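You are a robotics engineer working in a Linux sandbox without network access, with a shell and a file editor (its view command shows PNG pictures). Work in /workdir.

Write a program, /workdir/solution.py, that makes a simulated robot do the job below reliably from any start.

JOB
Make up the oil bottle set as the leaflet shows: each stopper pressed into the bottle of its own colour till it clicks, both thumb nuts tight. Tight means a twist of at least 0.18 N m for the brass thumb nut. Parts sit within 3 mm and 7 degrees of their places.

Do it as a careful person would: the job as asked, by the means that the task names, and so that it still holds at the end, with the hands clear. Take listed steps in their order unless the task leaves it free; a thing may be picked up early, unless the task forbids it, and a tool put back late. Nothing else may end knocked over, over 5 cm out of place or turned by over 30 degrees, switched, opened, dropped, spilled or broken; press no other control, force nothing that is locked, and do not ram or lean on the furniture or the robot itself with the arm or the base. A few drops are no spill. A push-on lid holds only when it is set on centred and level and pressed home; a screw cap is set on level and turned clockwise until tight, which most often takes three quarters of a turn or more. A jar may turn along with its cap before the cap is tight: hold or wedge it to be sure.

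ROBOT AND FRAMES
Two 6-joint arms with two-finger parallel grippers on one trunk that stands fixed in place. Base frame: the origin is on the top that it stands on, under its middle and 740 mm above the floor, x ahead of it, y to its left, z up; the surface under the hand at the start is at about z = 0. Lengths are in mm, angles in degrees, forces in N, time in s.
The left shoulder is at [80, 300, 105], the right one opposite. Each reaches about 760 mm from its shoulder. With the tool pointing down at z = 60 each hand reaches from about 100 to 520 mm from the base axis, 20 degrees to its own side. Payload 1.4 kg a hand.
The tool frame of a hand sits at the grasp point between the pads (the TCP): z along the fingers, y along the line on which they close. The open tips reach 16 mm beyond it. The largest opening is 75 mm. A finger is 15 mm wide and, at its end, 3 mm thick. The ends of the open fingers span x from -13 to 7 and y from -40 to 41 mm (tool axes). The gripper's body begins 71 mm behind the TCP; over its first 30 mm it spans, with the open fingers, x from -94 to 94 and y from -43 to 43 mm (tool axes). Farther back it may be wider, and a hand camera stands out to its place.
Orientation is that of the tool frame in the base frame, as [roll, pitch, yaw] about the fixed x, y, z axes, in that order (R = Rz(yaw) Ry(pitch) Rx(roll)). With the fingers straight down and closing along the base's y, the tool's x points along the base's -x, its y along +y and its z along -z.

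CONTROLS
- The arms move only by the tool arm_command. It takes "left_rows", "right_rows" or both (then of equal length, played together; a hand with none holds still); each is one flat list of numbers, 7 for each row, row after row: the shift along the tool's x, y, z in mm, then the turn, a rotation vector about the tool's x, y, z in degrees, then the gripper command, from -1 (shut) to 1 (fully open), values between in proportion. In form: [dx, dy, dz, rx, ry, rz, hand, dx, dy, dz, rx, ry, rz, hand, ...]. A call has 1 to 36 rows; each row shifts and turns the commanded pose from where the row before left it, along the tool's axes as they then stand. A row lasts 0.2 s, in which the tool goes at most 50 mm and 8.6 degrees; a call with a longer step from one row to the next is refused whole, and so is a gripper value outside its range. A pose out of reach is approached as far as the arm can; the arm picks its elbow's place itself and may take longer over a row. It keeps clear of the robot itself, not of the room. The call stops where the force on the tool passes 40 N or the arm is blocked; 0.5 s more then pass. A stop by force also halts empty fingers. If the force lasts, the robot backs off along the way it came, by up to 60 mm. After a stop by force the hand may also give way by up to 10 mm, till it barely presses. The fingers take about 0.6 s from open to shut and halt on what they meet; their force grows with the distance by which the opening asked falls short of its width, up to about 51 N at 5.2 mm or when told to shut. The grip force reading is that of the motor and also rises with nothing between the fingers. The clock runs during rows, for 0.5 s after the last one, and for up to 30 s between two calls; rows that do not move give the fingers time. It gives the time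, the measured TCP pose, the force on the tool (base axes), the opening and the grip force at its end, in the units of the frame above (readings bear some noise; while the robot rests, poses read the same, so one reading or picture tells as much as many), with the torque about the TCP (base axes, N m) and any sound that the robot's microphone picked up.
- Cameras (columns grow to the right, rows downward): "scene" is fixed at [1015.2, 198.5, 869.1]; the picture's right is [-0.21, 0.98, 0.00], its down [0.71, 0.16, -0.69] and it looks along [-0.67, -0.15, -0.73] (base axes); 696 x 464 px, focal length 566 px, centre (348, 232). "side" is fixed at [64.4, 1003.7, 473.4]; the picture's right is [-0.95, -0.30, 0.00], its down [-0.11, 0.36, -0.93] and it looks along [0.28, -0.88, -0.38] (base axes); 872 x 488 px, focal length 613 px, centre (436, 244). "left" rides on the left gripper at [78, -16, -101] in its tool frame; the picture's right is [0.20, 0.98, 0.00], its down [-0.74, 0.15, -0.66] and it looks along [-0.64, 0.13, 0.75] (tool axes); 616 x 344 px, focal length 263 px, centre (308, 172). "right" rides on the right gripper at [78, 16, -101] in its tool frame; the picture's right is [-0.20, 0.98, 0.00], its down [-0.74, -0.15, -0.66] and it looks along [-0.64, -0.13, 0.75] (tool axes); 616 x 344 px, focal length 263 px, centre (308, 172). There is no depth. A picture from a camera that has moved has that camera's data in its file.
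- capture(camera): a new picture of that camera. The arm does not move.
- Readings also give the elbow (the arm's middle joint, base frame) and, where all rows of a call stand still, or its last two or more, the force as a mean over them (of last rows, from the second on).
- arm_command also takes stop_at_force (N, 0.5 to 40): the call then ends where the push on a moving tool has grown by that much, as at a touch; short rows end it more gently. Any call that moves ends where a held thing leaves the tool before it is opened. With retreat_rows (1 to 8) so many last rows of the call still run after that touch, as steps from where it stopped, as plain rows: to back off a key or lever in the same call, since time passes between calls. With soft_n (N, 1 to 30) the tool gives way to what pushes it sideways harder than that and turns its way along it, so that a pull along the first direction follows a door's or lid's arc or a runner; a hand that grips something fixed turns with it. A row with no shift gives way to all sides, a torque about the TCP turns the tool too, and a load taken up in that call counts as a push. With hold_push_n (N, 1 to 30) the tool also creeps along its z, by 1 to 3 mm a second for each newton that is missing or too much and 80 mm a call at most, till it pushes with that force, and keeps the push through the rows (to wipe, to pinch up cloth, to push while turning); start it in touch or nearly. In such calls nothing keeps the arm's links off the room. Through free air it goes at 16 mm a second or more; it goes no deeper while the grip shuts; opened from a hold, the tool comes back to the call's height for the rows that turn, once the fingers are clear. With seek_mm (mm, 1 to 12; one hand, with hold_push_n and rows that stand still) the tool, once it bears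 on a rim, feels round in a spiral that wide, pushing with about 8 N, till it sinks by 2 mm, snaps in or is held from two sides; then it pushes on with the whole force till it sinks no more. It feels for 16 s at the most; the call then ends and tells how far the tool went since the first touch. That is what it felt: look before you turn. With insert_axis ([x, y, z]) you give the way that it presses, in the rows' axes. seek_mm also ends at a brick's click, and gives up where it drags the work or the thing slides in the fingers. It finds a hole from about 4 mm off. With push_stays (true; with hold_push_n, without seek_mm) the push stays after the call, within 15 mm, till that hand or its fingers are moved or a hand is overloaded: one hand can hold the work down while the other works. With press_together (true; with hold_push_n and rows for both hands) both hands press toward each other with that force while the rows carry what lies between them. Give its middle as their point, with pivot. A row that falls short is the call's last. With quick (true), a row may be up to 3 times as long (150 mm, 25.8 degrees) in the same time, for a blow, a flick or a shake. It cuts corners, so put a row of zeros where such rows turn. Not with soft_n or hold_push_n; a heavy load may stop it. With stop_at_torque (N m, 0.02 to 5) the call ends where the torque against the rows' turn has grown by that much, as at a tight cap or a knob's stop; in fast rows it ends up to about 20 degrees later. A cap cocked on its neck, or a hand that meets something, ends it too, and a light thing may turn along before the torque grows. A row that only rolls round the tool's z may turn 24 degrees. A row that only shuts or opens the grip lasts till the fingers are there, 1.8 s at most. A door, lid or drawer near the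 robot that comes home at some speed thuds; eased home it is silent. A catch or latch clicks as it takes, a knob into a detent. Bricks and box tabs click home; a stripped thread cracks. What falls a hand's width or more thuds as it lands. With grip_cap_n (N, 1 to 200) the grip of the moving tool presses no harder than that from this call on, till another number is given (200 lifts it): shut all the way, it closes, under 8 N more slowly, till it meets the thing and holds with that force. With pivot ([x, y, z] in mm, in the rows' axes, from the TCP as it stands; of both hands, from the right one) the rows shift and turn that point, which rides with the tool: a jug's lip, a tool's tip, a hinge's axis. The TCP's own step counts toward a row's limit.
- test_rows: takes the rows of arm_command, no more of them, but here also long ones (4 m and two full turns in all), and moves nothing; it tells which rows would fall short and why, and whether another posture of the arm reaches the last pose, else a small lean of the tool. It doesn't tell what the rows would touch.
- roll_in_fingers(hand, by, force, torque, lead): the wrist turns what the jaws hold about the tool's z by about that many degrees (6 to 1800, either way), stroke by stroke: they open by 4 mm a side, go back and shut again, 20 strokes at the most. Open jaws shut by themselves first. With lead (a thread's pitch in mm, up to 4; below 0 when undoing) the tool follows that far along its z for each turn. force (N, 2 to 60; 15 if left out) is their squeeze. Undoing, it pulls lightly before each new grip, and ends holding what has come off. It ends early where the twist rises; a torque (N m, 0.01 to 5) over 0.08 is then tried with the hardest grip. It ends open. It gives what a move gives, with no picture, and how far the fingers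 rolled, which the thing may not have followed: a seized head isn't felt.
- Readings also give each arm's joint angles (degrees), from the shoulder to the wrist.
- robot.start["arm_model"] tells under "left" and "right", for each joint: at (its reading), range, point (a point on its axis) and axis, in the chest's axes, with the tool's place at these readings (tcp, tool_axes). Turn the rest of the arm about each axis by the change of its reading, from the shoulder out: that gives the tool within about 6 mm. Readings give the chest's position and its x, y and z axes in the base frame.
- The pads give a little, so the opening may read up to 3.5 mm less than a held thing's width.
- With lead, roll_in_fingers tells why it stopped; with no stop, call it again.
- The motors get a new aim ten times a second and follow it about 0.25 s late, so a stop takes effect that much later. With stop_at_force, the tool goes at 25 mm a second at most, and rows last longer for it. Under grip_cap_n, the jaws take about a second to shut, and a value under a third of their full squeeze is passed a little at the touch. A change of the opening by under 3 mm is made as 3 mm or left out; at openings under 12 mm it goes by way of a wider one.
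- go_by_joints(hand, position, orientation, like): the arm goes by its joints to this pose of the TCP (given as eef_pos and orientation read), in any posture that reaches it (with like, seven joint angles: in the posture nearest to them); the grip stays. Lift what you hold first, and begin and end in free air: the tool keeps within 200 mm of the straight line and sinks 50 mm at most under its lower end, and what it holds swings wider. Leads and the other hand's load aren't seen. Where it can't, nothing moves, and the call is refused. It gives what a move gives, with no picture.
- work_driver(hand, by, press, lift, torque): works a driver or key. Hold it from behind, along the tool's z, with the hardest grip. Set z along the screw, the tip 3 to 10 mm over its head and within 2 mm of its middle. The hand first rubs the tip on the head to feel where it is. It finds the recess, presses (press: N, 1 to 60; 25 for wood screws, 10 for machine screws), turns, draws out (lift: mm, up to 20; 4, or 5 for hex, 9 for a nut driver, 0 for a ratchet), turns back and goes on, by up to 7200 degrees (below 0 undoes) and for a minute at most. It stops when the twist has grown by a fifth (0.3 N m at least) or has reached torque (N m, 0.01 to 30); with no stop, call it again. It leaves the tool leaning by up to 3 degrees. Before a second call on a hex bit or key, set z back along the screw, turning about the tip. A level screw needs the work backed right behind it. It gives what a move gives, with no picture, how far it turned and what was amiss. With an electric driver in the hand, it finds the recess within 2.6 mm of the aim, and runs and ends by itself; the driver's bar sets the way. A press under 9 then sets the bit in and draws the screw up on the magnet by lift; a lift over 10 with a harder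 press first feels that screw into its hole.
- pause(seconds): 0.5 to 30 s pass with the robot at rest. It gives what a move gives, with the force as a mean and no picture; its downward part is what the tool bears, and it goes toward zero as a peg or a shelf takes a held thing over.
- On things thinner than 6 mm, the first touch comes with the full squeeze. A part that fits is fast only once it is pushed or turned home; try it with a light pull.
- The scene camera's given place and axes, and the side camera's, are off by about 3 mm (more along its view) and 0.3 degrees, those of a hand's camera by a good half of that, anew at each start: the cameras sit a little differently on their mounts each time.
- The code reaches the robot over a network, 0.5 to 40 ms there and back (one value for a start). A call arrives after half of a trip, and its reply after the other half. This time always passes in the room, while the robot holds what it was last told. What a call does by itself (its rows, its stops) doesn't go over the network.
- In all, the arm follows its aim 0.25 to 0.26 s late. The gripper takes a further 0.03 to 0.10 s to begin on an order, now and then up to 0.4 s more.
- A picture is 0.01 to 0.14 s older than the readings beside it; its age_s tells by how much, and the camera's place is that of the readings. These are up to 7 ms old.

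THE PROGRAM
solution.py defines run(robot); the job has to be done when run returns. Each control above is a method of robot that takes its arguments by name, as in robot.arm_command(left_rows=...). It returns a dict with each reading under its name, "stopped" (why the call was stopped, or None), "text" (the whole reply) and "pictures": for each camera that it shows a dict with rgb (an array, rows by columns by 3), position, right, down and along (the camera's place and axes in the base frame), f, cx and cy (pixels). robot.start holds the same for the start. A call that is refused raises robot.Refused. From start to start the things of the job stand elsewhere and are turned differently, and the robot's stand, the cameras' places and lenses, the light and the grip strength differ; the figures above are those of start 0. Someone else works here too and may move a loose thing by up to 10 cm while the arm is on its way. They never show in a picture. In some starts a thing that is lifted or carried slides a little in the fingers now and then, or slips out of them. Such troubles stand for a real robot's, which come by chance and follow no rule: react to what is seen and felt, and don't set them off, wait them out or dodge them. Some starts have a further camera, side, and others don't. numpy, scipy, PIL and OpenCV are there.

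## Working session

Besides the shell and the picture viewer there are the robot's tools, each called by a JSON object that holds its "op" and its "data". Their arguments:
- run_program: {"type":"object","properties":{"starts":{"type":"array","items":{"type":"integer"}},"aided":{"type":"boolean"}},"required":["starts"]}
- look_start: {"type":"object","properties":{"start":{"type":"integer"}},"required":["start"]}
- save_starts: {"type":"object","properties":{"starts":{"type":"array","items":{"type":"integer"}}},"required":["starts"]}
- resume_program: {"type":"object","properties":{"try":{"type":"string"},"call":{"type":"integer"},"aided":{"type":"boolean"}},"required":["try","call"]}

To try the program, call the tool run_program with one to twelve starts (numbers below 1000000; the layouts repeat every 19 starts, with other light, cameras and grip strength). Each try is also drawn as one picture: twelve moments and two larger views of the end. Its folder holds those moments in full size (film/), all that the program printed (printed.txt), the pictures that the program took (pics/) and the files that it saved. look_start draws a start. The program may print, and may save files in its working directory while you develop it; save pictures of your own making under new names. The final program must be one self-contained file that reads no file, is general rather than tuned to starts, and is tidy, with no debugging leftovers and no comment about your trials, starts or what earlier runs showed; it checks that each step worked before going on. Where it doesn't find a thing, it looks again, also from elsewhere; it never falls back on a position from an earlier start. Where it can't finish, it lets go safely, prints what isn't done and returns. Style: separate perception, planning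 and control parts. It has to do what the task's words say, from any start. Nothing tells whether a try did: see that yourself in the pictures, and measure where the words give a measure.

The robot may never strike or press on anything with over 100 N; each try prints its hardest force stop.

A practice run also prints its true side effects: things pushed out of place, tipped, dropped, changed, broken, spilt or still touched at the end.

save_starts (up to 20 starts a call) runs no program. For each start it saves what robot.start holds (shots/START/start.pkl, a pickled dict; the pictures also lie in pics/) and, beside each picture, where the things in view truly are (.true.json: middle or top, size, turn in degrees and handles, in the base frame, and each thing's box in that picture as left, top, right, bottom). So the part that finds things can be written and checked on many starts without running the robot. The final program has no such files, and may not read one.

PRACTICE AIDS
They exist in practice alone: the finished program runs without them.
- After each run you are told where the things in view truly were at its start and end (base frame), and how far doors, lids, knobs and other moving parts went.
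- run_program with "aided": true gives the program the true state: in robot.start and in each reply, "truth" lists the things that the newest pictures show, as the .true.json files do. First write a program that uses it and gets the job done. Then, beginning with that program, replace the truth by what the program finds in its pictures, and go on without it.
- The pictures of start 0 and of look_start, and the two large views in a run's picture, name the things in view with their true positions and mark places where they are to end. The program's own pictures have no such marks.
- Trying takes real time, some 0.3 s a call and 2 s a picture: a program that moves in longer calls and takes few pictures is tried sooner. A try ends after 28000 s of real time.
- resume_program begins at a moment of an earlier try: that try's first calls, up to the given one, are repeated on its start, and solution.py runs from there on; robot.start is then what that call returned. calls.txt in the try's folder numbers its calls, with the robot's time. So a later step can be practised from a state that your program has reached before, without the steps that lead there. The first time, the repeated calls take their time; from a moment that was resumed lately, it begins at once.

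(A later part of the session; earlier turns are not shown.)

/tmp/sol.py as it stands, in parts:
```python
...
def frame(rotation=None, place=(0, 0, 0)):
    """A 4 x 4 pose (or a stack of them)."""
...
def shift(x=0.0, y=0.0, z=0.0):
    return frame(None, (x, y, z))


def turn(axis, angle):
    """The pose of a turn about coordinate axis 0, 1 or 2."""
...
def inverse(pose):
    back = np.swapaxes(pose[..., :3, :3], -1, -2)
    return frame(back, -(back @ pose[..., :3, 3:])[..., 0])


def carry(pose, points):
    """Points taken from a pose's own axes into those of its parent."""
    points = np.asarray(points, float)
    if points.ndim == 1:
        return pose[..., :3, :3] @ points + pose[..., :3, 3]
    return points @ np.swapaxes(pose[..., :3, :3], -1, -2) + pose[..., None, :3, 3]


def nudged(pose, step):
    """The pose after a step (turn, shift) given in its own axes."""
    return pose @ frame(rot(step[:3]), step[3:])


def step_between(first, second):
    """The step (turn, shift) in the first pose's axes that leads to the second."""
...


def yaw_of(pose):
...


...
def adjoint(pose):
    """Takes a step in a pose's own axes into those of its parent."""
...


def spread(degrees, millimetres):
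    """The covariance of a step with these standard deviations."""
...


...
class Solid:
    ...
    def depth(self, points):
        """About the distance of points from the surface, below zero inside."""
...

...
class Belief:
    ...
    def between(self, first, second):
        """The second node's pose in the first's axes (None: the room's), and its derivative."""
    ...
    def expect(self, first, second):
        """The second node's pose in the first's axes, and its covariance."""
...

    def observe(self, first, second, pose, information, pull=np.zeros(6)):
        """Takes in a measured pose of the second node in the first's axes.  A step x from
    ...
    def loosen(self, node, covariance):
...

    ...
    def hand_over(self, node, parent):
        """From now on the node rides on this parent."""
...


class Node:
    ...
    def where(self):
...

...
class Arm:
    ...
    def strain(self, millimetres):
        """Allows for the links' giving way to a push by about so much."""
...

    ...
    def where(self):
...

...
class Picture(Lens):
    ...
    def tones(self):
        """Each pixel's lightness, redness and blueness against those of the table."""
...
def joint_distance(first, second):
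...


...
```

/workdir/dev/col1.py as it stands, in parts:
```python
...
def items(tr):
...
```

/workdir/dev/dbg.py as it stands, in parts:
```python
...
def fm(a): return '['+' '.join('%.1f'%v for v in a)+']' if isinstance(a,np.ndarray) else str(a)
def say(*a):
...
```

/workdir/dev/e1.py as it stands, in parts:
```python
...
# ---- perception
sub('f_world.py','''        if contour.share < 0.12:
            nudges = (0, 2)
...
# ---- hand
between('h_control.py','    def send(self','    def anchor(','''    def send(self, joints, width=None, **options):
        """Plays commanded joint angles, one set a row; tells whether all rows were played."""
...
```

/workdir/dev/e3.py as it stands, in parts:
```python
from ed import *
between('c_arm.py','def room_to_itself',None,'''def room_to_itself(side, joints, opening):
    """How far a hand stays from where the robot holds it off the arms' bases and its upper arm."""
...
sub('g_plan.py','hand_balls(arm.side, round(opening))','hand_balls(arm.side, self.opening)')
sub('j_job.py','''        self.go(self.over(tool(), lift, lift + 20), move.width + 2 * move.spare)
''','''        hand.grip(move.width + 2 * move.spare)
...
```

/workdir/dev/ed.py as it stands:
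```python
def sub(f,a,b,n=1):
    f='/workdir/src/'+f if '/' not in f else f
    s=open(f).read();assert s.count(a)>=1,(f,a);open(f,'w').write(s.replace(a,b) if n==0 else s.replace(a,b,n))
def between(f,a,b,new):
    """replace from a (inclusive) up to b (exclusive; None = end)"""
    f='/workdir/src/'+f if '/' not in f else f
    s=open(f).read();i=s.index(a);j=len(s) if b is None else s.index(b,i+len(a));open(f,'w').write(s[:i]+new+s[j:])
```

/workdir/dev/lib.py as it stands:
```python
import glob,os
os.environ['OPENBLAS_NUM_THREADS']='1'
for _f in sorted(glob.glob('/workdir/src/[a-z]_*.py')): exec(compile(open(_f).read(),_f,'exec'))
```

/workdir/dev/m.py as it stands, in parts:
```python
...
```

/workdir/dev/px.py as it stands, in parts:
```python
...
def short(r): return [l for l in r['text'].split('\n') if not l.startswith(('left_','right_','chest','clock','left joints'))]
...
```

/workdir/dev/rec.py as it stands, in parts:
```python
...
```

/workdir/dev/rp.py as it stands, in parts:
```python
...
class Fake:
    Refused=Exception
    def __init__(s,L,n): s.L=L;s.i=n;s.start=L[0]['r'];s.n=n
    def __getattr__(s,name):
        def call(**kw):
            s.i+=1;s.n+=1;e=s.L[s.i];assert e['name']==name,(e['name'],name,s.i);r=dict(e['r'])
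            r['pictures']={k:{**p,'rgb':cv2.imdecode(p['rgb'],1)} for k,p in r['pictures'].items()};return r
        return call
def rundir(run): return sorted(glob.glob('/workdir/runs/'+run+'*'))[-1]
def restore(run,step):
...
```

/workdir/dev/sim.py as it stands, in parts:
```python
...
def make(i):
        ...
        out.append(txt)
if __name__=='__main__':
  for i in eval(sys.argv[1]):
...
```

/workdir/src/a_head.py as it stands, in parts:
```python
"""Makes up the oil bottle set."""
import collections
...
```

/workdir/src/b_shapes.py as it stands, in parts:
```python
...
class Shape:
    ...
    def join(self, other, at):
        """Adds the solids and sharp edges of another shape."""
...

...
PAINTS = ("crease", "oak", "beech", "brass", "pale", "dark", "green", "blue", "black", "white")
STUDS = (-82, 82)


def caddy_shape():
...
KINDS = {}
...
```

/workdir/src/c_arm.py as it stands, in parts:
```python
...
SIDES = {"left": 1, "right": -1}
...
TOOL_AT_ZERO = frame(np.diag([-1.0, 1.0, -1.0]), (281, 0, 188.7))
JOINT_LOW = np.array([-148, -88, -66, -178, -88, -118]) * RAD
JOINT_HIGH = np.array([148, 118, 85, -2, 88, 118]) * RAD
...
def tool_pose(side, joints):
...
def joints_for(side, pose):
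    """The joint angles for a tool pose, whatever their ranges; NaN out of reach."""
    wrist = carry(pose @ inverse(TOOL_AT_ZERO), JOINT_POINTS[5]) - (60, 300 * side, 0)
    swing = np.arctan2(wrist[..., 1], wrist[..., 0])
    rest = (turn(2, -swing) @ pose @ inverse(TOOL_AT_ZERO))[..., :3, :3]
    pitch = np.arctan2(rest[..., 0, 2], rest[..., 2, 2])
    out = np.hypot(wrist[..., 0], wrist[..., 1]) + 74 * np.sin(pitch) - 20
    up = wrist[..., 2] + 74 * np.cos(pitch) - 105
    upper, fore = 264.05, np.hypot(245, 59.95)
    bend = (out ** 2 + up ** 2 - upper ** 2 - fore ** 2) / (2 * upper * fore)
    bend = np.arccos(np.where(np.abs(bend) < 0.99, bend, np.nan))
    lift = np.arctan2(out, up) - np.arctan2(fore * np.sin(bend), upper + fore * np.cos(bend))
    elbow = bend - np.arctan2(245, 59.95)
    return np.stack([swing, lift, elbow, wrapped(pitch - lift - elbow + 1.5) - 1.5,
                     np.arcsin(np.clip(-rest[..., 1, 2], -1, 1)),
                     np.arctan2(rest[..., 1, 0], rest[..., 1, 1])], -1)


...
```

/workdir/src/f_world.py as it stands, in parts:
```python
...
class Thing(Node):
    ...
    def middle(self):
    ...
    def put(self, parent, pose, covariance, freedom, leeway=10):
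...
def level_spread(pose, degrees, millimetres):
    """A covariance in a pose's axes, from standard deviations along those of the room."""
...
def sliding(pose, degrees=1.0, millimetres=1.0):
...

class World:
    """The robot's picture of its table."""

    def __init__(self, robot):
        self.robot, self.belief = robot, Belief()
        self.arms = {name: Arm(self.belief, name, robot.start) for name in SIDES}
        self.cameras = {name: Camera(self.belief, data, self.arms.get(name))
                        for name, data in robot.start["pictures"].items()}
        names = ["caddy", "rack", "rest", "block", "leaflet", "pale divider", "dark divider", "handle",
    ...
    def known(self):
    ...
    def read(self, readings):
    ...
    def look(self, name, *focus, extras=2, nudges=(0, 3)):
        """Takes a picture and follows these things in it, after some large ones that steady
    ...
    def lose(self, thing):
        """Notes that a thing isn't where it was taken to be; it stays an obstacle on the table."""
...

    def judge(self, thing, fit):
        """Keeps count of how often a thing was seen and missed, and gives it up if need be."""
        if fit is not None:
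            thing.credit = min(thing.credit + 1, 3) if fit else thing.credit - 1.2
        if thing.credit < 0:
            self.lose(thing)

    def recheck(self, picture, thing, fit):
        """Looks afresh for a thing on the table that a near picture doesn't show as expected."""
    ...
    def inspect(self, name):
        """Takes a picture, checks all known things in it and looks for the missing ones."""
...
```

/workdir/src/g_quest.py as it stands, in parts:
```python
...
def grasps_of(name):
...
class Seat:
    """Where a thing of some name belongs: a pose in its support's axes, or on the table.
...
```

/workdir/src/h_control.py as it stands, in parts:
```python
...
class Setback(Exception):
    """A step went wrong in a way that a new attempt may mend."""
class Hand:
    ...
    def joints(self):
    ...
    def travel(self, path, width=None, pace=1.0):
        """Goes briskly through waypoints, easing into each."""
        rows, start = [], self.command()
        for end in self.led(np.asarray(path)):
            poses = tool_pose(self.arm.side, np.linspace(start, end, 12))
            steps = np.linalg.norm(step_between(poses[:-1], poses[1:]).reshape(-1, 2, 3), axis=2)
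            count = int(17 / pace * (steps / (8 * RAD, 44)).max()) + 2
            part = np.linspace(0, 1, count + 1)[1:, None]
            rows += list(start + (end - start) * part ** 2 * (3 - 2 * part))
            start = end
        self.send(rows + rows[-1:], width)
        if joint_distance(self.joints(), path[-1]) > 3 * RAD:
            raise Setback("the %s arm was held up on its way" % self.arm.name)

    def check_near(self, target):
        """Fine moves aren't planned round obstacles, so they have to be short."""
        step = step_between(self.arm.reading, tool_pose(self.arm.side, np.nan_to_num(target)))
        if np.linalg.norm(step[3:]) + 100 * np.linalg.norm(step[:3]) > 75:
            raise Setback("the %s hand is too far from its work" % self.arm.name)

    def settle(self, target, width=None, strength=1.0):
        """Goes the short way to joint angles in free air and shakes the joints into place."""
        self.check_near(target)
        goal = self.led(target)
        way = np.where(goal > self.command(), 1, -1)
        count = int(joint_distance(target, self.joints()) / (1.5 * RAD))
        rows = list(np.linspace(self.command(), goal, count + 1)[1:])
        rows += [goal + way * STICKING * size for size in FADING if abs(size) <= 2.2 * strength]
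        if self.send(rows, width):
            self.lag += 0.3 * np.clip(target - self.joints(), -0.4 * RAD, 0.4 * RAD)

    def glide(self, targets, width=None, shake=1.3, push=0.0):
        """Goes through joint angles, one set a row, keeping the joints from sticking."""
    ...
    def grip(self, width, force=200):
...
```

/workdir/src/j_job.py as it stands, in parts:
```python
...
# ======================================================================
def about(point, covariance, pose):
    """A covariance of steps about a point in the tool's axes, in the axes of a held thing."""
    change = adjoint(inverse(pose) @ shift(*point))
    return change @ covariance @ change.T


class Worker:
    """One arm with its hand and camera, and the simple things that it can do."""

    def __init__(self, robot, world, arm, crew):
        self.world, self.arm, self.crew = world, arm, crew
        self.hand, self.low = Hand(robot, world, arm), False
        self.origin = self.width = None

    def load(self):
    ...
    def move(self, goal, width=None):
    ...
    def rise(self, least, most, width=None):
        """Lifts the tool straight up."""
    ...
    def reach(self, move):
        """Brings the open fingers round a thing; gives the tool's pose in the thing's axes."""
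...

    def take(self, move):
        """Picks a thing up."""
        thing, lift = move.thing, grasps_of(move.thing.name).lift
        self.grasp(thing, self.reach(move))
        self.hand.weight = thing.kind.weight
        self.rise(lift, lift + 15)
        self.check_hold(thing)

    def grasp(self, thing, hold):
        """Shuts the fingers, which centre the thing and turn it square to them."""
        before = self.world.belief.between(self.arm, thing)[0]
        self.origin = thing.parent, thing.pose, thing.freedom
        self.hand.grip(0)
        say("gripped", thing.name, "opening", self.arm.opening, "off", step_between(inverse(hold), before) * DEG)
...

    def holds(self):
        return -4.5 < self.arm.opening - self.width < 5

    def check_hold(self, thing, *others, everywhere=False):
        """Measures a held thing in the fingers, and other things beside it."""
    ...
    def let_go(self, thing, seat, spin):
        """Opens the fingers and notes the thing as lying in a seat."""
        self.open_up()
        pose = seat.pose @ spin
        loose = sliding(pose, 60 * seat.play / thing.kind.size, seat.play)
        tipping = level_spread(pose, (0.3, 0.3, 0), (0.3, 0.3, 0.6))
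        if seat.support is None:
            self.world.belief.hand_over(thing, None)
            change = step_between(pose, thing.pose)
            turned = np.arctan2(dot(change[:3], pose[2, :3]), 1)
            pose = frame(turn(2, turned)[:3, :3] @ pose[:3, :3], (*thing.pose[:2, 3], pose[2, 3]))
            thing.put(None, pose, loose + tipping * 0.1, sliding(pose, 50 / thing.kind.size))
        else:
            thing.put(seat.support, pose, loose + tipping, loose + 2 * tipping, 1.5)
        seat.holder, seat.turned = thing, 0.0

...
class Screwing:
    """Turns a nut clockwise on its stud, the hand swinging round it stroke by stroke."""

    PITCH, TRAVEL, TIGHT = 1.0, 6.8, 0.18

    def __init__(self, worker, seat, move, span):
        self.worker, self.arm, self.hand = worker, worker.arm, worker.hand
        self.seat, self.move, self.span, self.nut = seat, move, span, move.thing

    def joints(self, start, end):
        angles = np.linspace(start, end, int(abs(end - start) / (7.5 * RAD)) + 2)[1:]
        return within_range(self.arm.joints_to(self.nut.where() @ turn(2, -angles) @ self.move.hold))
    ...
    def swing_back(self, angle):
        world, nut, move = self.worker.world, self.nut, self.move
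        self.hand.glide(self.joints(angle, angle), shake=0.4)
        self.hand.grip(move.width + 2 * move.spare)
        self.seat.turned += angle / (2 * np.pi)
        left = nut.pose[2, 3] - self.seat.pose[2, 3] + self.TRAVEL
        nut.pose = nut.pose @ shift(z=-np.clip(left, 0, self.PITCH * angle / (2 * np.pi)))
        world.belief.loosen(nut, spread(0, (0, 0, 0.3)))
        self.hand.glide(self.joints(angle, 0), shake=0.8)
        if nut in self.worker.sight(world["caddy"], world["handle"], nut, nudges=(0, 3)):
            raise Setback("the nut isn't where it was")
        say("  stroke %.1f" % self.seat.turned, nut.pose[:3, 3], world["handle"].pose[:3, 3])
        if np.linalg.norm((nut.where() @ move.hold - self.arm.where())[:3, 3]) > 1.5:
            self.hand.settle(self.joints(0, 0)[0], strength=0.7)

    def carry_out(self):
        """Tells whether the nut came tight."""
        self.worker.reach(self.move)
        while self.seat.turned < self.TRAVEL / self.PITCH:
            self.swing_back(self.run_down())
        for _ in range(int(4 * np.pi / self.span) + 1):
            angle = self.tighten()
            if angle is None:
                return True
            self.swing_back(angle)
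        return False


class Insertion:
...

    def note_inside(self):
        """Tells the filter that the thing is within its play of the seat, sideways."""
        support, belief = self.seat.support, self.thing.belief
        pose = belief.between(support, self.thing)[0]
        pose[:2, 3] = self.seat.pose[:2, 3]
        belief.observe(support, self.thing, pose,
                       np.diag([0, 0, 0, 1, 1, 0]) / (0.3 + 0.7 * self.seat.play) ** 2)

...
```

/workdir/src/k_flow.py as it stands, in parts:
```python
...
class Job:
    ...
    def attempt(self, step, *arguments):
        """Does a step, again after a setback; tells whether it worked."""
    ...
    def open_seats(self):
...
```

```bash
cd /workdir; cp -r src /tmp/src_034; cat > dev/dump.py <<'E'
"""dump.py RUN : replays a run and stores every follow() with its prior, result and the truth"""
from rp import *
run=sys.argv[1];k=restore(run,'s');F=S['r'];lib.say=lambda *a:None
World.look=dbg._look
out=[];_f=World.follow
def truth_now():
    for e in F.L[F.i::-1]:
        if e['r'].get('truth'): return e['r']['truth']
def follow(w,p,t,n=(0,3)):
    P,C=w.belief.expect(p.camera,t)
    before=[(w.things.index(x),x.name,w.belief.between(p.camera,x)[0],x.parent and (w.things.index(x.parent) if isinstance(x.parent,Thing) else x.parent.name)) for x in w.known()]
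    r=_f(w,p,t,n)
    if not hasattr(p,'id'): p.id=F.i
    out.append(dict(p=w.pictures_taken,i=p.id,cam=[a for a,b in w.cameras.items() if b is p.camera][0],campose=p.camera.where(),local=p.camera.pose,opening=p.camera.parent.opening if p.camera.parent else None,balls=p.balls,tones=list(p.camera.tones[-5:]),
        idx=w.things.index(t),name=t.name,prior=P,cov=C,nudges=n,freedom=t.freedom,leeway=t.leeway,things=before,after=w.belief.between(p.camera,t)[0],caddy=w['caddy'].where(),fit=r and (r.matched,r.length,r.surprise),truth=truth_now()))
    return r
World.follow=follow
try:
    k.attempt(k.place_caddy)
    while k.open_seats() and k.attempt(k.complete,k.open_seats()[0]): pass
except BaseException as e: print('end',repr(e))
pickle.dump(out,open('/workdir/v/dump_%s.pk'%run,'wb'));print(run,len(out),k.world.pictures_taken)
E
sed -i 's/    Refused=Exception/    class Refused(Exception): pass/' dev/rp.py
(timeout 570 python dev/dump.py 034_start21 > /tmp/d21.txt 2>&1; timeout 500 python dev/dump.py 034_start23 > /tmp/d23.txt 2>&1 ) & (timeout 570 python dev/dump.py 034_start20 > /tmp/d20.txt 2>&1 ;timeout 570 python dev/dump.py 034_start19 > /tmp/d19.txt 2>&1); wait; tail -qn1 /tmp/d19.txt /tmp/d2[013].txt
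```

```text
034_start19 2431 481
034_start20 921 352
034_start21 1395 326
034_start23 415 161
```

```bash
cd /workdir; cat > dev/an1.py <<'E'
from rp import *
import collections
TN={'caddy':'caddy','bottle':'oil bottle'}
def true_of(e,name,place):
    key=name.replace(' bottle',' oil bottle')
    c=[t for t in e['truth'] if key in t['name']]
    if not c: return None
    t=min(c,key=lambda t:np.linalg.norm(t['centre']-place))
    return t if np.linalg.norm(t['centre']-place)<25 else None
MID={n:k.middle for n,k in KINDS.items()}
def error(e,pose,name=None):
    """error of a thing (camera axes pose) relative to the caddy, room axes"""
    name=name or e['name'];W=e['campose']@pose;m=carry(W,MID[name]);c=carry(e['caddy'],MID['caddy'])
    t,tc=true_of(e,name,m),true_of(e,'caddy',c)
    if t is None or tc is None: return None
    return (m-c)-(np.array(t['centre'])-tc['centre'])
if __name__=='__main__':
  for run in sys.argv[1:]:
    D=pickle.load(open('/workdir/v/dump_%s.pk'%run,'rb'));rows=collections.OrderedDict()
    for e in D:
        par=[x for x in e['things'] if x[0]==e['idx']]
        if not par or e['cam'] not in SIDES or e['name']=='caddy': continue
        par=par[0][3];er=error(e,e['after'])
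        if er is None or par is None or np.linalg.norm((e['campose']@e['after'])[:2,3]-e['caddy'][:2,3])>110: continue
        held=isinstance(par,str)
        rows.setdefault((e['idx'],e['name'],held),[]).append((e['p'],er,e['fit']))
    print(run)
    for (i,n,h),v in rows.items():
        E=np.array([x[1] for x in v]);m=[x[2][0] for x in v if x[2]]
        print('  %-14s %s n%3d p%d-%d mean'%(n,'held' if h else 'seat',len(v),v[0][0],v[-1][0]),fm(E.mean(0)),'max',fm(np.abs(E).max(0)),'m %.2f'%np.mean(m or [0]))
E
python dev/an1.py 034_start19 034_start20 034_start21
```

```text
034_start19
  pale divider   held n  5 p19-31 mean [0.4 -0.2 0.7] max [1.1 0.8 1.4] m 0.00
  pale divider   seat n 30 p34-479 mean [-0.1 0.3 -0.4] max [1.0 0.3 0.5] m 1.00
  dark divider   held n  7 p41-49 mean [-0.5 -0.7 0.4] max [1.0 1.2 0.8] m 0.89
  dark divider   seat n 30 p50-479 mean [0.4 -0.2 -0.0] max [0.6 1.1 0.4] m 0.71
  black bottle   held n 21 p57-87 mean [-1.0 -1.7 -1.4] max [2.0 2.4 2.4] m 0.79
  black bottle   seat n 66 p88-479 mean [0.0 0.1 -0.4] max [1.4 4.5 2.5] m 0.82
  green bottle   held n  5 p95-101 mean [-0.1 -0.1 -0.0] max [0.6 0.4 0.7] m 0.83
  green bottle   seat n 43 p102-479 mean [-0.2 -0.4 0.9] max [1.6 1.8 2.5] m 0.83
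  blue bottle    held n  6 p109-116 mean [0.5 0.6 -0.6] max [1.0 1.2 0.9] m 0.86
  blue bottle    seat n 42 p117-479 mean [-0.3 0.1 -0.2] max [2.3 1.2 1.4] m 0.82
  white bottle   held n  6 p124-131 mean [0.1 0.4 0.4] max [0.7 1.0 0.9] m 0.83
  white bottle   seat n 41 p132-479 mean [-0.6 -0.0 0.2] max [2.0 1.9 2.0] m 0.83
  collar         held n 12 p139-156 mean [-0.5 0.3 0.2] max [0.8 0.6 0.9] m 0.97
  collar         seat n 30 p157-479 mean [0.0 -0.4 1.4] max [1.1 0.8 2.5] m 0.95
  collar         held n  5 p165-171 mean [-0.2 0.2 0.4] max [0.5 0.8 1.0] m 0.87
  collar         seat n 30 p172-479 mean [0.4 -0.5 1.1] max [0.8 0.8 3.6] m 0.95
  collar         held n  4 p189-194 mean [-0.7 0.1 0.7] max [1.0 0.3 1.1] m 0.94
  collar         seat n 29 p195-479 mean [0.0 -1.1 1.3] max [1.7 2.8 4.0] m 0.96
  collar         held n  4 p201-206 mean [-0.0 0.0 0.2] max [0.4 0.6 0.6] m 0.95
  collar         seat n 29 p207-479 mean [0.5 -0.3 1.1] max [0.8 1.7 4.6] m 0.94
  black stopper  held n 20 p223-259 mean [0.9 2.6 -0.2] max [2.7 6.1 2.0] m 0.85
  black stopper  seat n 29 p262-479 mean [0.3 -0.1 0.2] max [0.7 1.3 1.1] m 0.84
  green stopper  held n  4 p270-275 mean [0.0 0.0 0.4] max [0.3 0.4 0.7] m 0.84
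  green stopper  seat n 29 p276-479 mean [0.2 -0.7 1.0] max [0.6 1.5 2.0] m 0.88
  handle         held n  4 p323-330 mean [0.5 0.1 0.7] max [1.6 0.6 1.1] m 0.90
  handle         seat n 56 p331-479 mean [0.2 -0.0 0.4] max [1.0 1.2 2.1] m 0.95
  nut            held n  4 p338-344 mean [0.3 -0.2 0.2] max [0.9 0.8 0.6] m 0.97
  nut            seat n 51 p345-479 mean [0.2 -0.3 0.6] max [1.1 0.6 1.1] m 0.83
  nut            held n  5 p375-381 mean [8.2 -4.7 -1.9] max [10.5 6.0 3.0] m 0.88
034_start20
  pale divider   held n  6 p20-31 mean [-0.4 -1.0 0.9] max [0.7 1.3 1.2] m 0.00
  pale divider   seat n  1 p33-33 mean [-1.0 0.9 -0.5] max [1.0 0.9 0.5] m 0.00
  dark divider   held n  6 p40-47 mean [-0.3 -0.7 0.6] max [0.8 1.0 1.0] m 0.83
  dark divider   seat n  1 p48-48 mean [-0.0 -0.9 -0.5] max [0.0 0.9 0.5] m 1.00
  black bottle   held n  6 p56-63 mean [1.4 -0.8 -0.2] max [1.8 1.5 0.8] m 0.88
  black bottle   seat n 25 p64-198 mean [-1.0 0.1 -0.8] max [2.2 1.3 1.9] m 0.81
  green bottle   held n  5 p71-77 mean [0.1 -1.6 -0.3] max [0.4 2.3 0.6] m 0.86
  green bottle   seat n 13 p79-214 mean [-0.5 0.1 1.4] max [1.0 1.4 4.4] m 0.75
  blue bottle    held n  5 p86-92 mean [-0.7 1.3 -0.6] max [1.1 2.4 1.0] m 0.76
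  blue bottle    seat n 12 p93-239 mean [0.3 -0.1 -0.0] max [1.2 2.1 1.0] m 0.79
  white bottle   held n  5 p101-108 mean [-0.3 -1.0 1.1] max [1.0 1.5 1.4] m 0.89
  white bottle   seat n 12 p109-253 mean [-0.6 0.4 1.0] max [3.7 2.1 2.1] m 0.81
  collar         held n 12 p116-133 mean [-0.6 -0.4 0.0] max [1.0 0.8 0.6] m 0.90
  collar         seat n  1 p134-134 mean [-0.7 -2.0 2.6] max [0.7 2.0 2.6] m 0.94
  collar         held n  4 p142-147 mean [-0.2 -0.3 0.2] max [0.4 0.6 0.8] m 0.90
  collar         seat n  1 p148-148 mean [0.4 -2.3 2.2] max [0.4 2.3 2.2] m 0.92
  collar         held n  4 p154-159 mean [-0.5 -0.4 0.4] max [0.7 0.7 1.1] m 0.89
  collar         seat n  1 p160-160 mean [-0.0 -0.3 2.7] max [0.0 0.3 2.7] m 0.83
  collar         held n  4 p167-172 mean [-0.5 -0.2 0.1] max [1.0 0.4 0.4] m 0.88
  collar         seat n  1 p173-173 mean [0.1 -0.5 2.5] max [0.1 0.5 2.5] m 0.95
  black stopper  held n  9 p179-196 mean [-0.4 -0.4 -0.1] max [1.4 0.6 1.1] m 0.80
  black stopper  seat n  1 p198-198 mean [-2.3 -0.2 0.5] max [2.3 0.2 0.5] m 0.82
  green stopper  held n  4 p205-212 mean [0.3 0.3 1.6] max [0.7 0.5 2.3] m 0.89
  green stopper  seat n  1 p214-214 mean [1.5 1.4 5.0] max [1.5 1.4 5.0] m 0.95
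  handle         held n  4 p260-267 mean [0.4 0.3 0.8] max [1.6 1.0 1.4] m 1.00
  handle         seat n 55 p268-352 mean [0.6 -0.4 -0.0] max [1.8 1.5 0.9] m 0.95
  nut            held n  6 p275-282 mean [0.3 0.4 -0.5] max [0.7 0.9 0.9] m 0.92
  nut            seat n 26 p283-310 mean [0.3 0.0 0.3] max [0.8 0.1 0.9] m 0.81
  nut            held n  4 p318-323 mean [-0.1 -2.9 -0.0] max [0.7 7.6 1.7] m 0.85
  nut            seat n 27 p324-352 mean [-0.3 -0.2 0.3] max [0.5 0.3 1.0] m 0.80
034_start21
  pale divider   held n  5 p19-28 mean [-0.0 -0.8 1.2] max [0.2 1.5 1.8] m 0.00
  pale divider   seat n  7 p30-153 mean [-1.0 -0.0 -0.5] max [1.0 0.2 0.5] m 0.00
  dark divider   held n  8 p37-48 mean [0.3 0.3 0.2] max [0.7 1.3 0.7] m 0.83
  dark divider   seat n  7 p49-153 mean [0.0 0.1 -0.5] max [0.1 0.9 0.5] m 0.83
  black bottle   held n  5 p57-63 mean [-0.1 1.6 -1.0] max [0.5 2.4 1.6] m 0.76
  black bottle   seat n 80 p64-306 mean [-3.4 1.7 -9.7] max [6.7 3.2 18.7] m 0.77
  green bottle   held n  8 p73-85 mean [1.3 2.4 -0.6] max [2.3 4.2 1.1] m 0.74
  green bottle   seat n 13 p86-166 mean [-0.3 -0.1 0.4] max [0.9 0.3 0.9] m 0.82
  blue bottle    held n  5 p92-98 mean [-0.7 0.7 -1.9] max [1.3 1.2 2.5] m 0.71
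  blue bottle    seat n 13 p99-179 mean [0.3 0.3 0.1] max [0.5 0.8 0.8] m 0.80
  white bottle   held n  5 p106-113 mean [-0.1 -0.3 1.4] max [0.7 0.6 2.8] m 0.85
  white bottle   seat n 13 p114-192 mean [-0.0 0.1 1.8] max [1.5 0.9 2.2] m 0.75
  collar         held n  4 p120-125 mean [-0.3 0.2 0.2] max [0.6 0.5 0.5] m 0.95
  collar         seat n  7 p126-153 mean [0.1 -0.5 3.2] max [0.2 0.8 4.2] m 0.87
  collar         held n  4 p160-165 mean [-0.7 0.2 0.7] max [1.0 0.6 1.2] m 0.95
  collar         seat n  1 p166-166 mean [-0.7 -0.2 3.1] max [0.7 0.2 3.1] m 0.84
  collar         held n  4 p173-178 mean [-0.1 0.5 -0.1] max [0.4 0.7 0.4] m 0.83
  collar         seat n  1 p179-179 mean [0.4 -1.3 2.8] max [0.4 1.3 2.8] m 0.91
  collar         held n  4 p186-191 mean [-0.1 0.2 0.6] max [0.8 0.7 1.1] m 0.84
  collar         seat n  1 p192-192 mean [-1.4 -0.6 2.1] max [1.4 0.6 2.1] m 0.88
  black stopper  held n 64 p201-298 mean [1.5 0.5 3.2] max [3.1 1.4 4.4] m 0.80
```

```bash
cd /workdir; cat > dev/ev_old.py <<'E'
"""ev_old.py RUN : replays a run with the code that made it and stores its perception events"""
from rp import *
run=sys.argv[1];k=restore(run,'s');F=S['r'];lib.say=lambda *a:None
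World.look=dbg._look;w=k.world;EV=[];depth=[0]
ix=lambda t:None if t is None else w.things.index(t)
def st(s): return k.seats.index(s) if s in k.seats else ('spot',s.name,s.pose)
def hook(cls,name,make,after=False,shield=True):
    f=getattr(cls,name)
    def g(s,*a,**kw):
        top=not depth[0]
        if top and not after: EV.append(make(s,*a,**kw))
        depth[0]+=shield
        try: r=f(s,*a,**kw)
        finally: depth[0]-=shield
        if top and after: EV.append(make(s,*a,**kw))
        return r
    setattr(cls,name,g)
hook(World,'read',lambda s,r:('read',F.i))
hook(World,'look',lambda s,n,*f,**kw:('look',F.i+1,n,[ix(t) for t in f],kw))
hook(World,'inspect',lambda s,n:('inspect',F.i+1,n))
hook(World,'recheck',lambda s,p,t,f:('recheck',ix(t)))
hook(World,'judge',lambda s,t,f:('judge',ix(t)))
hook(World,'lose',lambda s,t:('lose',ix(t)))
hook(Worker,'grasp',lambda s,t,h:('grasp',s.arm.name,ix(t),h),shield=False)
hook(Worker,'let_go',lambda s,t,seat,spin:('release',ix(t),st(seat),spin),True,False)
hook(Insertion,'note_inside',lambda s:('inside',ix(s.thing),st(s.seat)))
hook(Arm,'strain',lambda s,mm:('touch',s.name))
_sb=Screwing.swing_back
def sb(s,a): EV.append(('turn',ix(s.nut),st(s.seat),a));_sb(s,a)
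Screwing.swing_back=sb
try:
    k.attempt(k.place_caddy)
    while k.open_seats() and k.attempt(k.complete,k.open_seats()[0]): pass
except BaseException as e: print('end',repr(e))
pickle.dump(EV,open(rundir(run)+'/events.pk','wb'));print(run,len(EV),k.world.pictures_taken)
E
sed -i 's/^\(    d=rundir(run).*\)$/\1/' dev/rp.py
cat >> dev/rp.py <<'E'
E
python - <<'E'
import re
s=open('/workdir/dev/ev_old.py').read()
s=s.replace("World.look=dbg._look;w=k.world;","World.look=dbg._look;w=k.world\nif run.startswith('033'):\n    for t in w.things: t.fumbles=[]\n")
open('/workdir/dev/ev_old.py','w').write(s)
E
(for r in 034_start21 034_start23 033_start22; do timeout 280 python dev/ev_old.py $r 2>&1 | tail -1; done ) & (for r in 034_start20 034_start19 033_start24; do timeout 280 python dev/ev_old.py $r 2>&1 | tail -1; done); wait
python - <<'E'
import glob,json,collections
c=collections.Counter()
for f in glob.glob('/workdir/shots/*/pics/*scene*.true.json'):
    d=json.load(open(f))
    for t in (d if isinstance(d,list) else d.get('things',[])):
        if 'stopper' in t['name']: c[(t.get('tilt'),t['centre'][2])]+=1
print(c)
E
```

```text
034_start20 1184 352
034_start21 769 326
034_start23 410 161
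034_start19 1303 481
033_start22 910 284
033_start24 441 160
Counter({(93, 14.0): 29, (93, 13.0): 10, (69, 12.0): 1})
```

```bash
cd /workdir; cat > /tmp/e.py <<'E'
import sys; sys.path.insert(0,'/workdir/dev')
from ed import *
between('j_job.py','def about(','class Worker:','')
sub('f_world.py','class World:','''def about(point, covariance, pose):
    """A covariance of steps about a point in the tool's axes, in the axes of a held thing."""
    change = adjoint(inverse(pose) @ shift(*point))
    return change @ covariance @ change.T


class World:''')
sub('f_world.py','    def judge(self, thing, fit):','''    def note_grasp(self, arm, thing, hold):
        """Notes that the fingers centre a thing and turn it square to them as they shut."""
        before = self.belief.between(arm, thing)[0]
        spins = thing.kind.turns > 2 and abs(hold[2, 1]) < 0.5
        if spins:
            hold = turn(2, yaw_of(inverse(before) @ inverse(hold))) @ hold
        step = step_between(np.eye(4), before @ hold) * (0, 1, 0, 1, 0, 1)
        pose = nudged(np.eye(4), step) @ inverse(hold)
        doubt = about((0, 0, 6), spread((0.8, 2, 0.8), (1.2, 0.5, 1.2)), pose)
        thing.put(arm, pose, doubt + spread((0, 0, 3 * spins), 0),
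                  about((0, 0, 6), spread((0.2, 1.5, 0.2), (0.7, 0.1, 0.7)), pose))

    def note_touch(self, arm):
        """Allows for what gives way when an arm bears down on something."""
        arm.strain(1.5)

    def note_inside(self, thing, seat):
        """Notes that a held thing is within its play of a seat, sideways."""
        pose = self.belief.between(seat.support, thing)[0]
        pose[:2, 3] = seat.pose[:2, 3]
        self.belief.observe(seat.support, thing, pose,
                            np.diag([0, 0, 0, 1, 1, 0]) / (0.3 + 0.7 * seat.play) ** 2)

    def note_release(self, thing, seat, spin):
        """Notes that a thing lies in a seat, turned so about its own z."""
        pose = seat.pose @ spin
        loose = sliding(pose, 60 * seat.play / thing.kind.size, seat.play)
        tipping = level_spread(pose, (0.3, 0.3, 0), (0.3, 0.3, 0.6))
        if seat.support is None:
            self.belief.hand_over(thing, None)
            change = step_between(pose, thing.pose)
            turned = np.arctan2(dot(change[:3], pose[2, :3]), 1)
            pose = frame(turn(2, turned)[:3, :3] @ pose[:3, :3], (*thing.pose[:2, 3], pose[2, 3]))
            thing.put(None, pose, loose + tipping * 0.1, sliding(pose, 50 / thing.kind.size))
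        else:
            thing.put(seat.support, pose, loose + tipping, loose + 2 * tipping, 1.5)

    def note_turn(self, nut, seat, angle):
        """Notes that a nut was turned down its thread."""
        left = nut.pose[2, 3] - seat.pose[2, 3] + THREAD_LENGTH
        nut.pose = nut.pose @ shift(z=-np.clip(left, 0, THREAD_PITCH * angle / (2 * np.pi)))
        self.belief.loosen(nut, spread(0, (0, 0, 0.3)))

    def judge(self, thing, fit):''')
sub('b_shapes.py','STUDS = (-82, 82)\n','STUDS = (-82, 82)\nTHREAD_PITCH, THREAD_LENGTH = 1.0, 6.8\n')
between('j_job.py','    def take(self, move):','    def holds(self):','''    def take(self, move):
        """Picks a thing up."""
        thing, lift = move.thing, grasps_of(move.thing.name).lift
        hold = self.reach(move)
        self.origin = thing.parent, thing.pose, thing.freedom
        self.world.note_grasp(self.arm, thing, hold)
        self.hand.grip(0)
        say("gripped", thing.name, "opening", self.arm.opening)
        self.hand.weight = thing.kind.weight
        self.rise(lift, lift + 15)
        self.check_hold(thing)

''')
between('j_job.py','        pose = seat.pose @ spin\n        loose','        seat.holder, seat.turned','        self.world.note_release(thing, seat, spin)\n')
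between('j_job.py','        left = nut.pose[2, 3]','        self.hand.glide(self.joints(angle, 0)','        world.note_turn(nut, self.seat, angle)\n')
sub('j_job.py','PITCH, TRAVEL, TIGHT = 1.0, 6.8, 0.18','TIGHT = 0.18')
sub('j_job.py','self.TRAVEL / self.PITCH','THREAD_LENGTH / THREAD_PITCH')
sub('c_arm.py','np.arccos(np.where(np.abs(bend) < 0.99, bend, np.nan))','np.arccos(np.where(np.abs(bend) < 1.02, bend, np.nan).clip(-1, 1))')
sub('c_arm.py','[-148, -88, -66,','[-148, -88, -62,')
sub('h_control.py','''        if joint_distance(self.joints(), path[-1]) > 3 * RAD:
''','''        if self.distance_to(path[-1]) > 25:
''')
between('h_control.py','    def check_near(self','    def settle','''    def distance_to(self, joints):
        """How far the hand is from its pose at these joint angles, in mm, turning counted in."""
        step = step_between(self.arm.reading, tool_pose(self.arm.side, np.nan_to_num(joints)))
        return np.linalg.norm(step[3:]) + 100 * np.linalg.norm(step[:3])

    def check_near(self, target):
        """Fine moves aren't planned round obstacles, so they have to be short."""
        if self.distance_to(target) > 75:
            raise Setback("the %s hand is too far from its work" % self.arm.name)

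''')
E
python /tmp/e.py; cat > dev/sh.py <<'E'
"""sh.py RUN... : passive replay of the perception events of runs with the present code; errors against the truth"""
from rp import *
import collections
World.look=dbg._look
MID={n:k.middle for n,k in KINDS.items()}
def true_of(truth,t):
    key=t.name.replace(' bottle',' oil bottle');c=[x for x in truth if key in x['name']]
    if not c: return None
    x=min(c,key=lambda x:np.linalg.norm(x['centre']-t.middle()))
    return x if np.linalg.norm(x['centre']-t.middle())<22 else None
def err(truth,t):
    x=true_of(truth,t);return None if x is None else t.middle()-x['centre']
def shadow(run,last=9999,verbose=None):
    k=restore(run,'s');F=S['r'];w=k.world;lib.say=lambda *a:None;T=w.things;EV=pickle.load(open(rundir(run)+'/events.pk','rb'))
    def seat(s): return k.seats[s] if isinstance(s,int) else Seat(s[1],None,s[2])
    fits={};truth=None;rec=[]
    for n,e in enumerate(EV):
        if e[0] in('read','look','inspect'): truth=F.L[e[1]]['r'].get('truth') or truth
        if e[0]=='read': w.read(F.L[e[1]]['r'])
        elif e[0]=='look':
            F.i=e[1]-1;F.n=F.i;r=w.look(e[2],*[T[i] for i in e[3]],**e[4]);fits=dict(zip(e[3],r))
            held=[t for t in w.known() if t.parent in w.arms.values()]
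            sup=[T[i] for i in e[3] if T[i] not in held and T[i].name!='handle']
            if held and sup and held[0] in [T[i] for i in e[3]] and truth and np.linalg.norm((held[0].middle()-w['caddy'].middle())[:2])<100:
                a,b,c=err(truth,held[0]),err(truth,sup[-1]),err(truth,w['caddy'])
                if a is not None and b is not None and c is not None:
                    rec.append((w.pictures_taken,T.index(held[0]),held[0].name,a-b,a-c,b-c,e[2],[f and round(f.matched,2) for f in r]))
                    if verbose and verbose[0]<=w.pictures_taken<=verbose[1]: print(rec[-1][0],e[2],held[0].name,'held',fm(a-c),'sup',fm(b-c),rec[-1][-1],'tilt %.0f/%d'%(np.degrees(np.arccos(min(1,held[0].where()[2,2]))),true_of(truth,held[0])['tilt']))
            if w.pictures_taken>=last: break
        elif e[0]=='inspect': F.i=e[1]-1;w.inspect(e[2])
        elif e[0]=='recheck': w.recheck(w.picture,T[e[1]],fits.get(e[1]))
        elif e[0]=='judge': w.judge(T[e[1]],fits.get(e[1]))
        elif e[0]=='lose': w.lose(T[e[1]])
        elif e[0]=='grasp': w.note_grasp(w.arms[e[1]],T[e[2]],e[3])
        elif e[0]=='release': w.note_release(T[e[1]],seat(e[2]),e[3])
        elif e[0]=='inside': w.note_inside(T[e[1]],seat(e[2]))
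        elif e[0]=='touch': w.note_touch(w.arms[e[1]])
        elif e[0]=='turn': w.note_turn(T[e[1]],seat(e[2]),e[3])
    return k,rec
LAST={'034_start19':380,'034_start21':225,'034_start20':323}
def report(run):
    k,rec=shadow(run,LAST.get(run,9999));g=collections.OrderedDict()
    for r in rec:
        if r[6] in SIDES: g.setdefault((r[1],r[2]),[]).append(r)
    out=[];allv=[]
    for (i,n),v in g.items():
        E=np.array([x[3] for x in v[1:6] or v]);l=np.hypot(E[:,0],E[:,1]);allv.append((l.mean(),l.max(),np.abs(E[:,2]).mean()))
        out.append('%s %.1f/%.1f z%+.1f'%(''.join(x[:3] for x in n.split()),l.mean(),l.max(),E[:,2].mean()))
    A=np.array(allv);return run[-2:]+' mean %.2f max %.2f z %.2f | '%(A[:,0].mean(),A[:,1].mean(),A[:,2].mean())+' '.join(out)
if __name__=='__main__':
    import multiprocessing as mp
    if os.path.exists('/workdir/dev/var.py') : exec(open('/workdir/dev/var.py').read())
    runs=sys.argv[1:] or ['034_start19','034_start20','034_start21','033_start22','034_start23','033_start24']
    with mp.Pool(2) as p:
        for s in p.imap(report,runs): print(s,flush=True)
E
time python dev/sh.py
```

```text
19 mean 1.67 max 2.30 z 0.95 | paldiv 0.6/0.8 z+0.5 dardiv 1.0/1.5 z+0.3 blabot 2.2/2.5 z-1.1 grebot 0.3/0.5 z-0.1 blubot 0.6/1.3 z-0.8 whibot 0.7/1.0 z+0.4 col 1.5/2.4 z+1.5 col 1.2/1.9 z-1.3 col 0.5/0.6 z+0.0 col 0.7/0.9 z-1.1 blasto 2.5/6.0 z+1.5 gresto 0.7/1.1 z-0.3 han 0.6/1.1 z+0.8 nut 0.5/0.8 z+0.3 nut 11.4/12.1 z-2.5
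20 mean 1.33 max 1.95 z 0.68 | paldiv 1.0/1.3 z+0.9 dardiv 0.9/1.1 z+0.7 blabot 1.8/2.4 z-0.3 grebot 1.4/1.8 z-0.4 blubot 1.6/2.5 z-0.6 whibot 1.1/1.6 z+1.1 col 1.6/2.1 z+1.5 col 0.7/1.0 z-0.6 col 0.5/0.7 z+0.0 col 0.4/0.6 z-0.5 blasto 2.5/2.6 z-0.2 gresto 1.0/1.4 z-0.3 han 1.0/1.9 z+0.9 nut 0.5/0.8 z-0.6 nut 3.7/7.6 z-0.3
21 mean 1.36 max 1.82 z 1.12 | paldiv 0.7/0.9 z+1.3 dardiv 0.7/1.3 z+0.0 blabot 1.5/2.4 z-1.1 grebot 3.6/4.3 z-0.8 blubot 1.1/1.8 z-1.9 whibot 0.6/0.9 z+1.1 col 1.4/1.9 z+0.1 col 0.4/0.6 z+0.2 col 0.8/1.0 z-0.7 col 0.8/1.1 z-1.1 blasto 3.6/3.7 z+3.4multiprocessing.pool.RemoteTraceback: 
"""
Traceback (most recent call last):
  File "/workdir/dev/sh.py", line 42, in report
    k,rec=shadow(run,LAST.get(run,9999));g=collections.OrderedDict()
          ~~~~~~^^^^^^^^^^^^^^^^^^^^^^^^
  File "/workdir/dev/sh.py", line 21, in shadow
    F.i=e[1]-1;F.n=F.i;r=w.look(e[2],*[T[i] for i in e[3]],**e[4]);fits=dict(zip(e[3],r))
                         ~~~~~~^^^^^^^^^^^^^^^^^^^^^^^^^^^^^^^^^^^
  File "/workdir/src/f_world.py", line 192, in look
    picture = self.photograph(name)
  File "/workdir/src/f_world.py", line 103, in photograph
    picture = camera.develop(self.robot.capture(camera=name)["pictures"][name])
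                             ~~~~~~~~~~~~~~~~~~^^^^^^^^^^^^^
  File "/workdir/dev/rp.py", line 9, in call
    s.i+=1;s.n+=1;e=s.L[s.i];assert e['name']==name,(e['name'],name,s.i);r=dict(e['r'])
                                    ^^^^^^^^^^^^^^^
AssertionError: ('arm_command', 'capture', 779)
"""

The above exception was the direct cause of the following exception:

Traceback (most recent call last):
  File "/workdir/dev/sh.py", line 55, in <module>
    for s in p.imap(report,runs): print(s,flush=True)
             ~~~~~~^^^^^^^^^^^^^
AssertionError: ('arm_command', 'capture', 779)

real	1m0.200s
user	1m56.590s
sys	0m1.104s
```

```bash
cd /workdir; sed -i "s/LAST={/LAST={'033_start22':283,'034_start23':149,'033_start24':159,/" dev/sh.py; sed -n 1,149p src/b_shapes.py; cat dev/dv.py; grep -E "==" runs/034_start20/say.txt | cut -c1-80 | sed -n 4,13p
```

```text
# ======================================================================
# Shapes of the parts
# ======================================================================
class Solid:
    """A convex piece of a shape."""

    def __init__(self, points):
        self.points = np.asarray(points, float)
        planes = ConvexHull(self.points).equations
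        self.planes = planes[np.unique(planes.round(4), axis=0, return_index=True)[1]]
        self.middle = (self.points.min(0) + self.points.max(0)) / 2
        self.radius = np.linalg.norm(self.points - self.middle, axis=1).max()

    def depth(self, points):
        """About the distance of points from the surface, below zero inside."""
        return (points @ self.planes[:, :3].T + self.planes[:, 3]).max(-1)

    def hides(self, points, eye, grow):
        """Which points the piece, grown by so many mm, hides from the eye."""
        sight = eye - points
        part = np.clip(dot(self.middle - points, sight) / dot(sight, sight), 0, 1)
        miss = points + part[:, None] * sight - self.middle
        hidden = dot(miss, miss) < (self.radius + abs(grow)) ** 2
        if hidden.any():
            start = points[hidden] @ self.planes[:, :3].T + self.planes[:, 3] - grow
            rate = sight[hidden] @ self.planes[:, :3].T
            cross = -start / np.where(np.abs(rate) < 1e-9, 1e-9, rate)
            enter = np.where(rate <= -1e-9, cross, 0).max(1)
            leave = np.where(rate > -1e-9, cross, 1).min(1)
            hidden[hidden] = np.maximum(enter, 0) < np.minimum(leave, 1)
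        return hidden


def corners(low, high):
    return np.array(list(itertools.product(*zip(low, high))), float)


def circle(count):
    angle = (np.arange(count) + 0.5) * 2 * np.pi / count
    return np.stack([np.cos(angle), np.sin(angle), 0 * angle], 1)


def section(count, square):
    """Outward directions round a circle or a rounded square, and the square's own points."""
    out = circle(count)
    if not square:
        return out, 0 * out
    corner, flat = out[:count // 4:2], np.linspace(0.8, -0.8, 7)[:, None]
    out = np.vstack([corner, 0 * flat + (0, 1, 0)])
    flat = np.vstack([np.sign(corner), flat * (1, 0, 0) + (0, 1, 0)])
    return [np.vstack(carry(turn(2, np.arange(4) * np.pi / 2), part)) for part in (out, flat)]


def mirrored(low, high, axes=(0, 1)):
    signs = itertools.product(*[(1, -1) if k in axes else (1,) for k in range(3)])
    return [(np.multiply(low, sign), np.multiply(high, sign)) for sign in signs]


class Shape:
    """Solids, sharp edges and smooth skins of a thing, in its own axes.

    An edge sample is a row of point, tangent, the normals of its two faces and
    its paint.  A skin is a grid of points with their normals."""

    def __init__(self):
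        self.solids, self.skins = [], []
        self.edges = np.zeros((0, 13))

    def _edge(self, points, tangent, first, second, paint):
        rows = np.broadcast_arrays(points, tangent, first, second)
        rows = np.hstack([*rows, np.full((len(points), 1), PAINTS.index(paint))])
        self.edges = np.vstack([self.edges, rows])

    def boxes(self, boxes, paint, spacing=3.0):
        """Adds boxes (low corner, high corner) as one piece, without seams."""
        solids = [Solid(corners(*box)) for box in boxes]
        self.solids += solids
        axes = np.eye(3)
        for box, along, sides in itertools.product(boxes, range(3), np.ndindex(2, 2)):
            low, high = np.sort(np.array(box, float), axis=0)
            count = max(1, int((high - low)[along] / spacing))
            points = np.zeros((count, 3))
            points[:, along] = low[along] + (np.arange(count) + 0.5) * (high - low)[along] / count
            normals = []
            for axis, side in zip(((along + 1) % 3, (along + 2) % 3), sides):
                points[:, axis] = (low, high)[side][axis]
                normals.append(axes[axis] * (2 * side - 1))
            filled = [np.min([s.depth(points + 0.2 * (a * normals[0] + b * normals[1]))
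                              for s in solids], 0) < 0 for a, b in ((1, -1), (-1, 1), (1, 1))]
            self._edge(points[~np.any(filled, 0)], axes[along], *normals, paint)
            for k in (0, 1):
                hollow = filled[k] & filled[2] & ~filled[1 - k]
                self._edge(points[hollow], axes[along], -normals[k], normals[1 - k], "crease")
        return self

    def rim(self, radius, z, first, second, paint, at=(0, 0, 0), square=0.0):
        """Adds a round edge between two faces with normals (outward, up)."""
        out, flat = section(4 * int(np.clip(radius * 0.8, 4, 14)), square)
        points = np.add(at, radius * out + square * flat + z * UP)
        faces = [out * a + UP * b for a, b in (first, second)]
        self._edge(points, np.cross(UP, out), *faces, paint)
        return self

    def turned(self, profile, paint, at=(0, 0, 0)):
        """Adds a turned body.  Its profile runs up the outside in rows of radius, height
        and, where the section is a rounded square, half the length of its flats."""
        rows = np.array([(*row, 0)[:3] for row in profile], float)
        run = np.diff(rows, axis=0)
        normal = unit(np.stack([run[:, 1], -run[:, 0] - run[:, 2]], 1))
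        sharp = dot(normal[:-1], normal[1:]) < np.cos(48 * RAD)
        for k in np.flatnonzero(sharp):
            convex = normal[k, 0] * normal[k + 1, 1] > normal[k, 1] * normal[k + 1, 0]
            self.rim(*rows[k + 1, :2], normal[k], normal[k + 1], paint if convex else "crease",
                     at, rows[k + 1, 2])
        out, flat = section(48, rows[:, 2].any())
        for piece in np.split(np.arange(len(run)), np.flatnonzero(sharp) + 1):
            levels = []
            for k in piece:
                count = max(2, int(np.hypot(*run[k, :2]) / 2.0))
                levels += [rows[k] + run[k] * (n + 0.5) / count for n in range(count)]
            radius, z, square = np.array(levels).T[:, :, None, None]
            if np.ptp(z) > 1 and radius.max() > 0 and run[piece, 1].sum() > 0:
                grid = np.add(at, radius * out + square * flat + z * UP)
                rise = np.gradient(grid, axis=0)
                self.skins.append((grid, unit(np.cross(np.cross(UP, out), rise)),
                                   PAINTS.index(paint)))
        return self

    def plug(self, profile, at=(0, 0, 0)):
        """Adds the convex solid round a turned profile."""
        out = circle(16)
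        self.solids.append(Solid(np.vstack([
            np.add(at, row[0] * out + row[1] * UP + (*row, 0)[2] * np.sign(out))
            for row in profile])))
        return self

    def tube(self, inner, outer, low, high):
        out = circle(12)
        for pair in zip(out, np.roll(out, 1, 0)):
            self.solids.append(Solid([r * o + z * UP for o in pair for r in (inner * 1.03, outer)
                                      for z in (low, high)]))
        return self

    def join(self, other, at):
        """Adds the solids and sharp edges of another shape."""
        self.solids += [Solid(solid.points + at) for solid in other.solids]
        self.edges = np.vstack([self.edges, other.edges + np.r_[at, np.zeros(10)]])
        return self

import sys; sys.path.insert(0,'/workdir/dev')
import lib
from lib import *
import pickle,time,json
from m import mont
np.set_printoptions(precision=2,suppress=True,linewidth=170)
DEG=np.array([1/RAD]*3+[1]*3)
def overlay(pic,items,S=2):
    im=cv2.resize((255*(pic.rgb/255)**.75).astype(np.uint8),None,fx=S,fy=S,interpolation=cv2.INTER_CUBIC)
    for it in items:
        c,p=it[:2];col=it[2] if len(it)>2 else (0,255,255)
        if len(c):
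            for u in c.drawn(p)[0]: cv2.circle(im,tuple(np.round((u+.5)*S-.5).astype(int)),1 if S>2.5 else 0,col,-1)
    return im
def truth_pose(t):
    n=t['name'];c=np.array(t['centre'],float);Rz=turn(2,t['yaw']*RAD)
    if 'stopper' in n: return shift(*c)@Rz@turn(1,t['tilt']*RAD)@shift(z=-1)
    z=6 if 'divider' in n else 23 if 'handle' in n else 0
    return shift(c[0],c[1],z if t['tilt']==0 and t['foot_top_z'][0]<24 else t['foot_top_z'][0])@Rz
246 #114 p49 == black bottle right 8.9 to caddy [29.5 30.0 9.0] hold [-3.9 -29.8
295 #152 p65 == green bottle left 1.7 to caddy [-29.5 30.0 9.0] hold [-26.1 -7.0
337 #187 p80 == blue bottle right 2.3 to caddy [29.5 -30.0 9.0] hold [-13.1 -17.
385 #219 p94 == white bottle right 1.9 to caddy [-29.5 -30.0 9.0] hold [-7.9 -29
431 #254 p110 == collar right 5.7 to black bottle [0.0 0.0 94.5] hold [-6.5 -8.5
520 #305 p135 == collar right 8.5 to green bottle [0.0 0.0 94.5] hold [3.3 -24.9
565 #336 p149 == collar right 4.6 to blue bottle [0.0 0.0 94.5] hold [-7.9 13.6 
606 #365 p161 == collar right 5.5 to white bottle [0.0 0.0 94.5] hold [-7.9 7.9 
647 #397 p174 == black stopper left 7.0 to black bottle [0.0 0.0 128.0] hold [8.
718 #447 p199 == green stopper left 12.3 to green bottle [0.0 0.0 128.0] hold [-
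```

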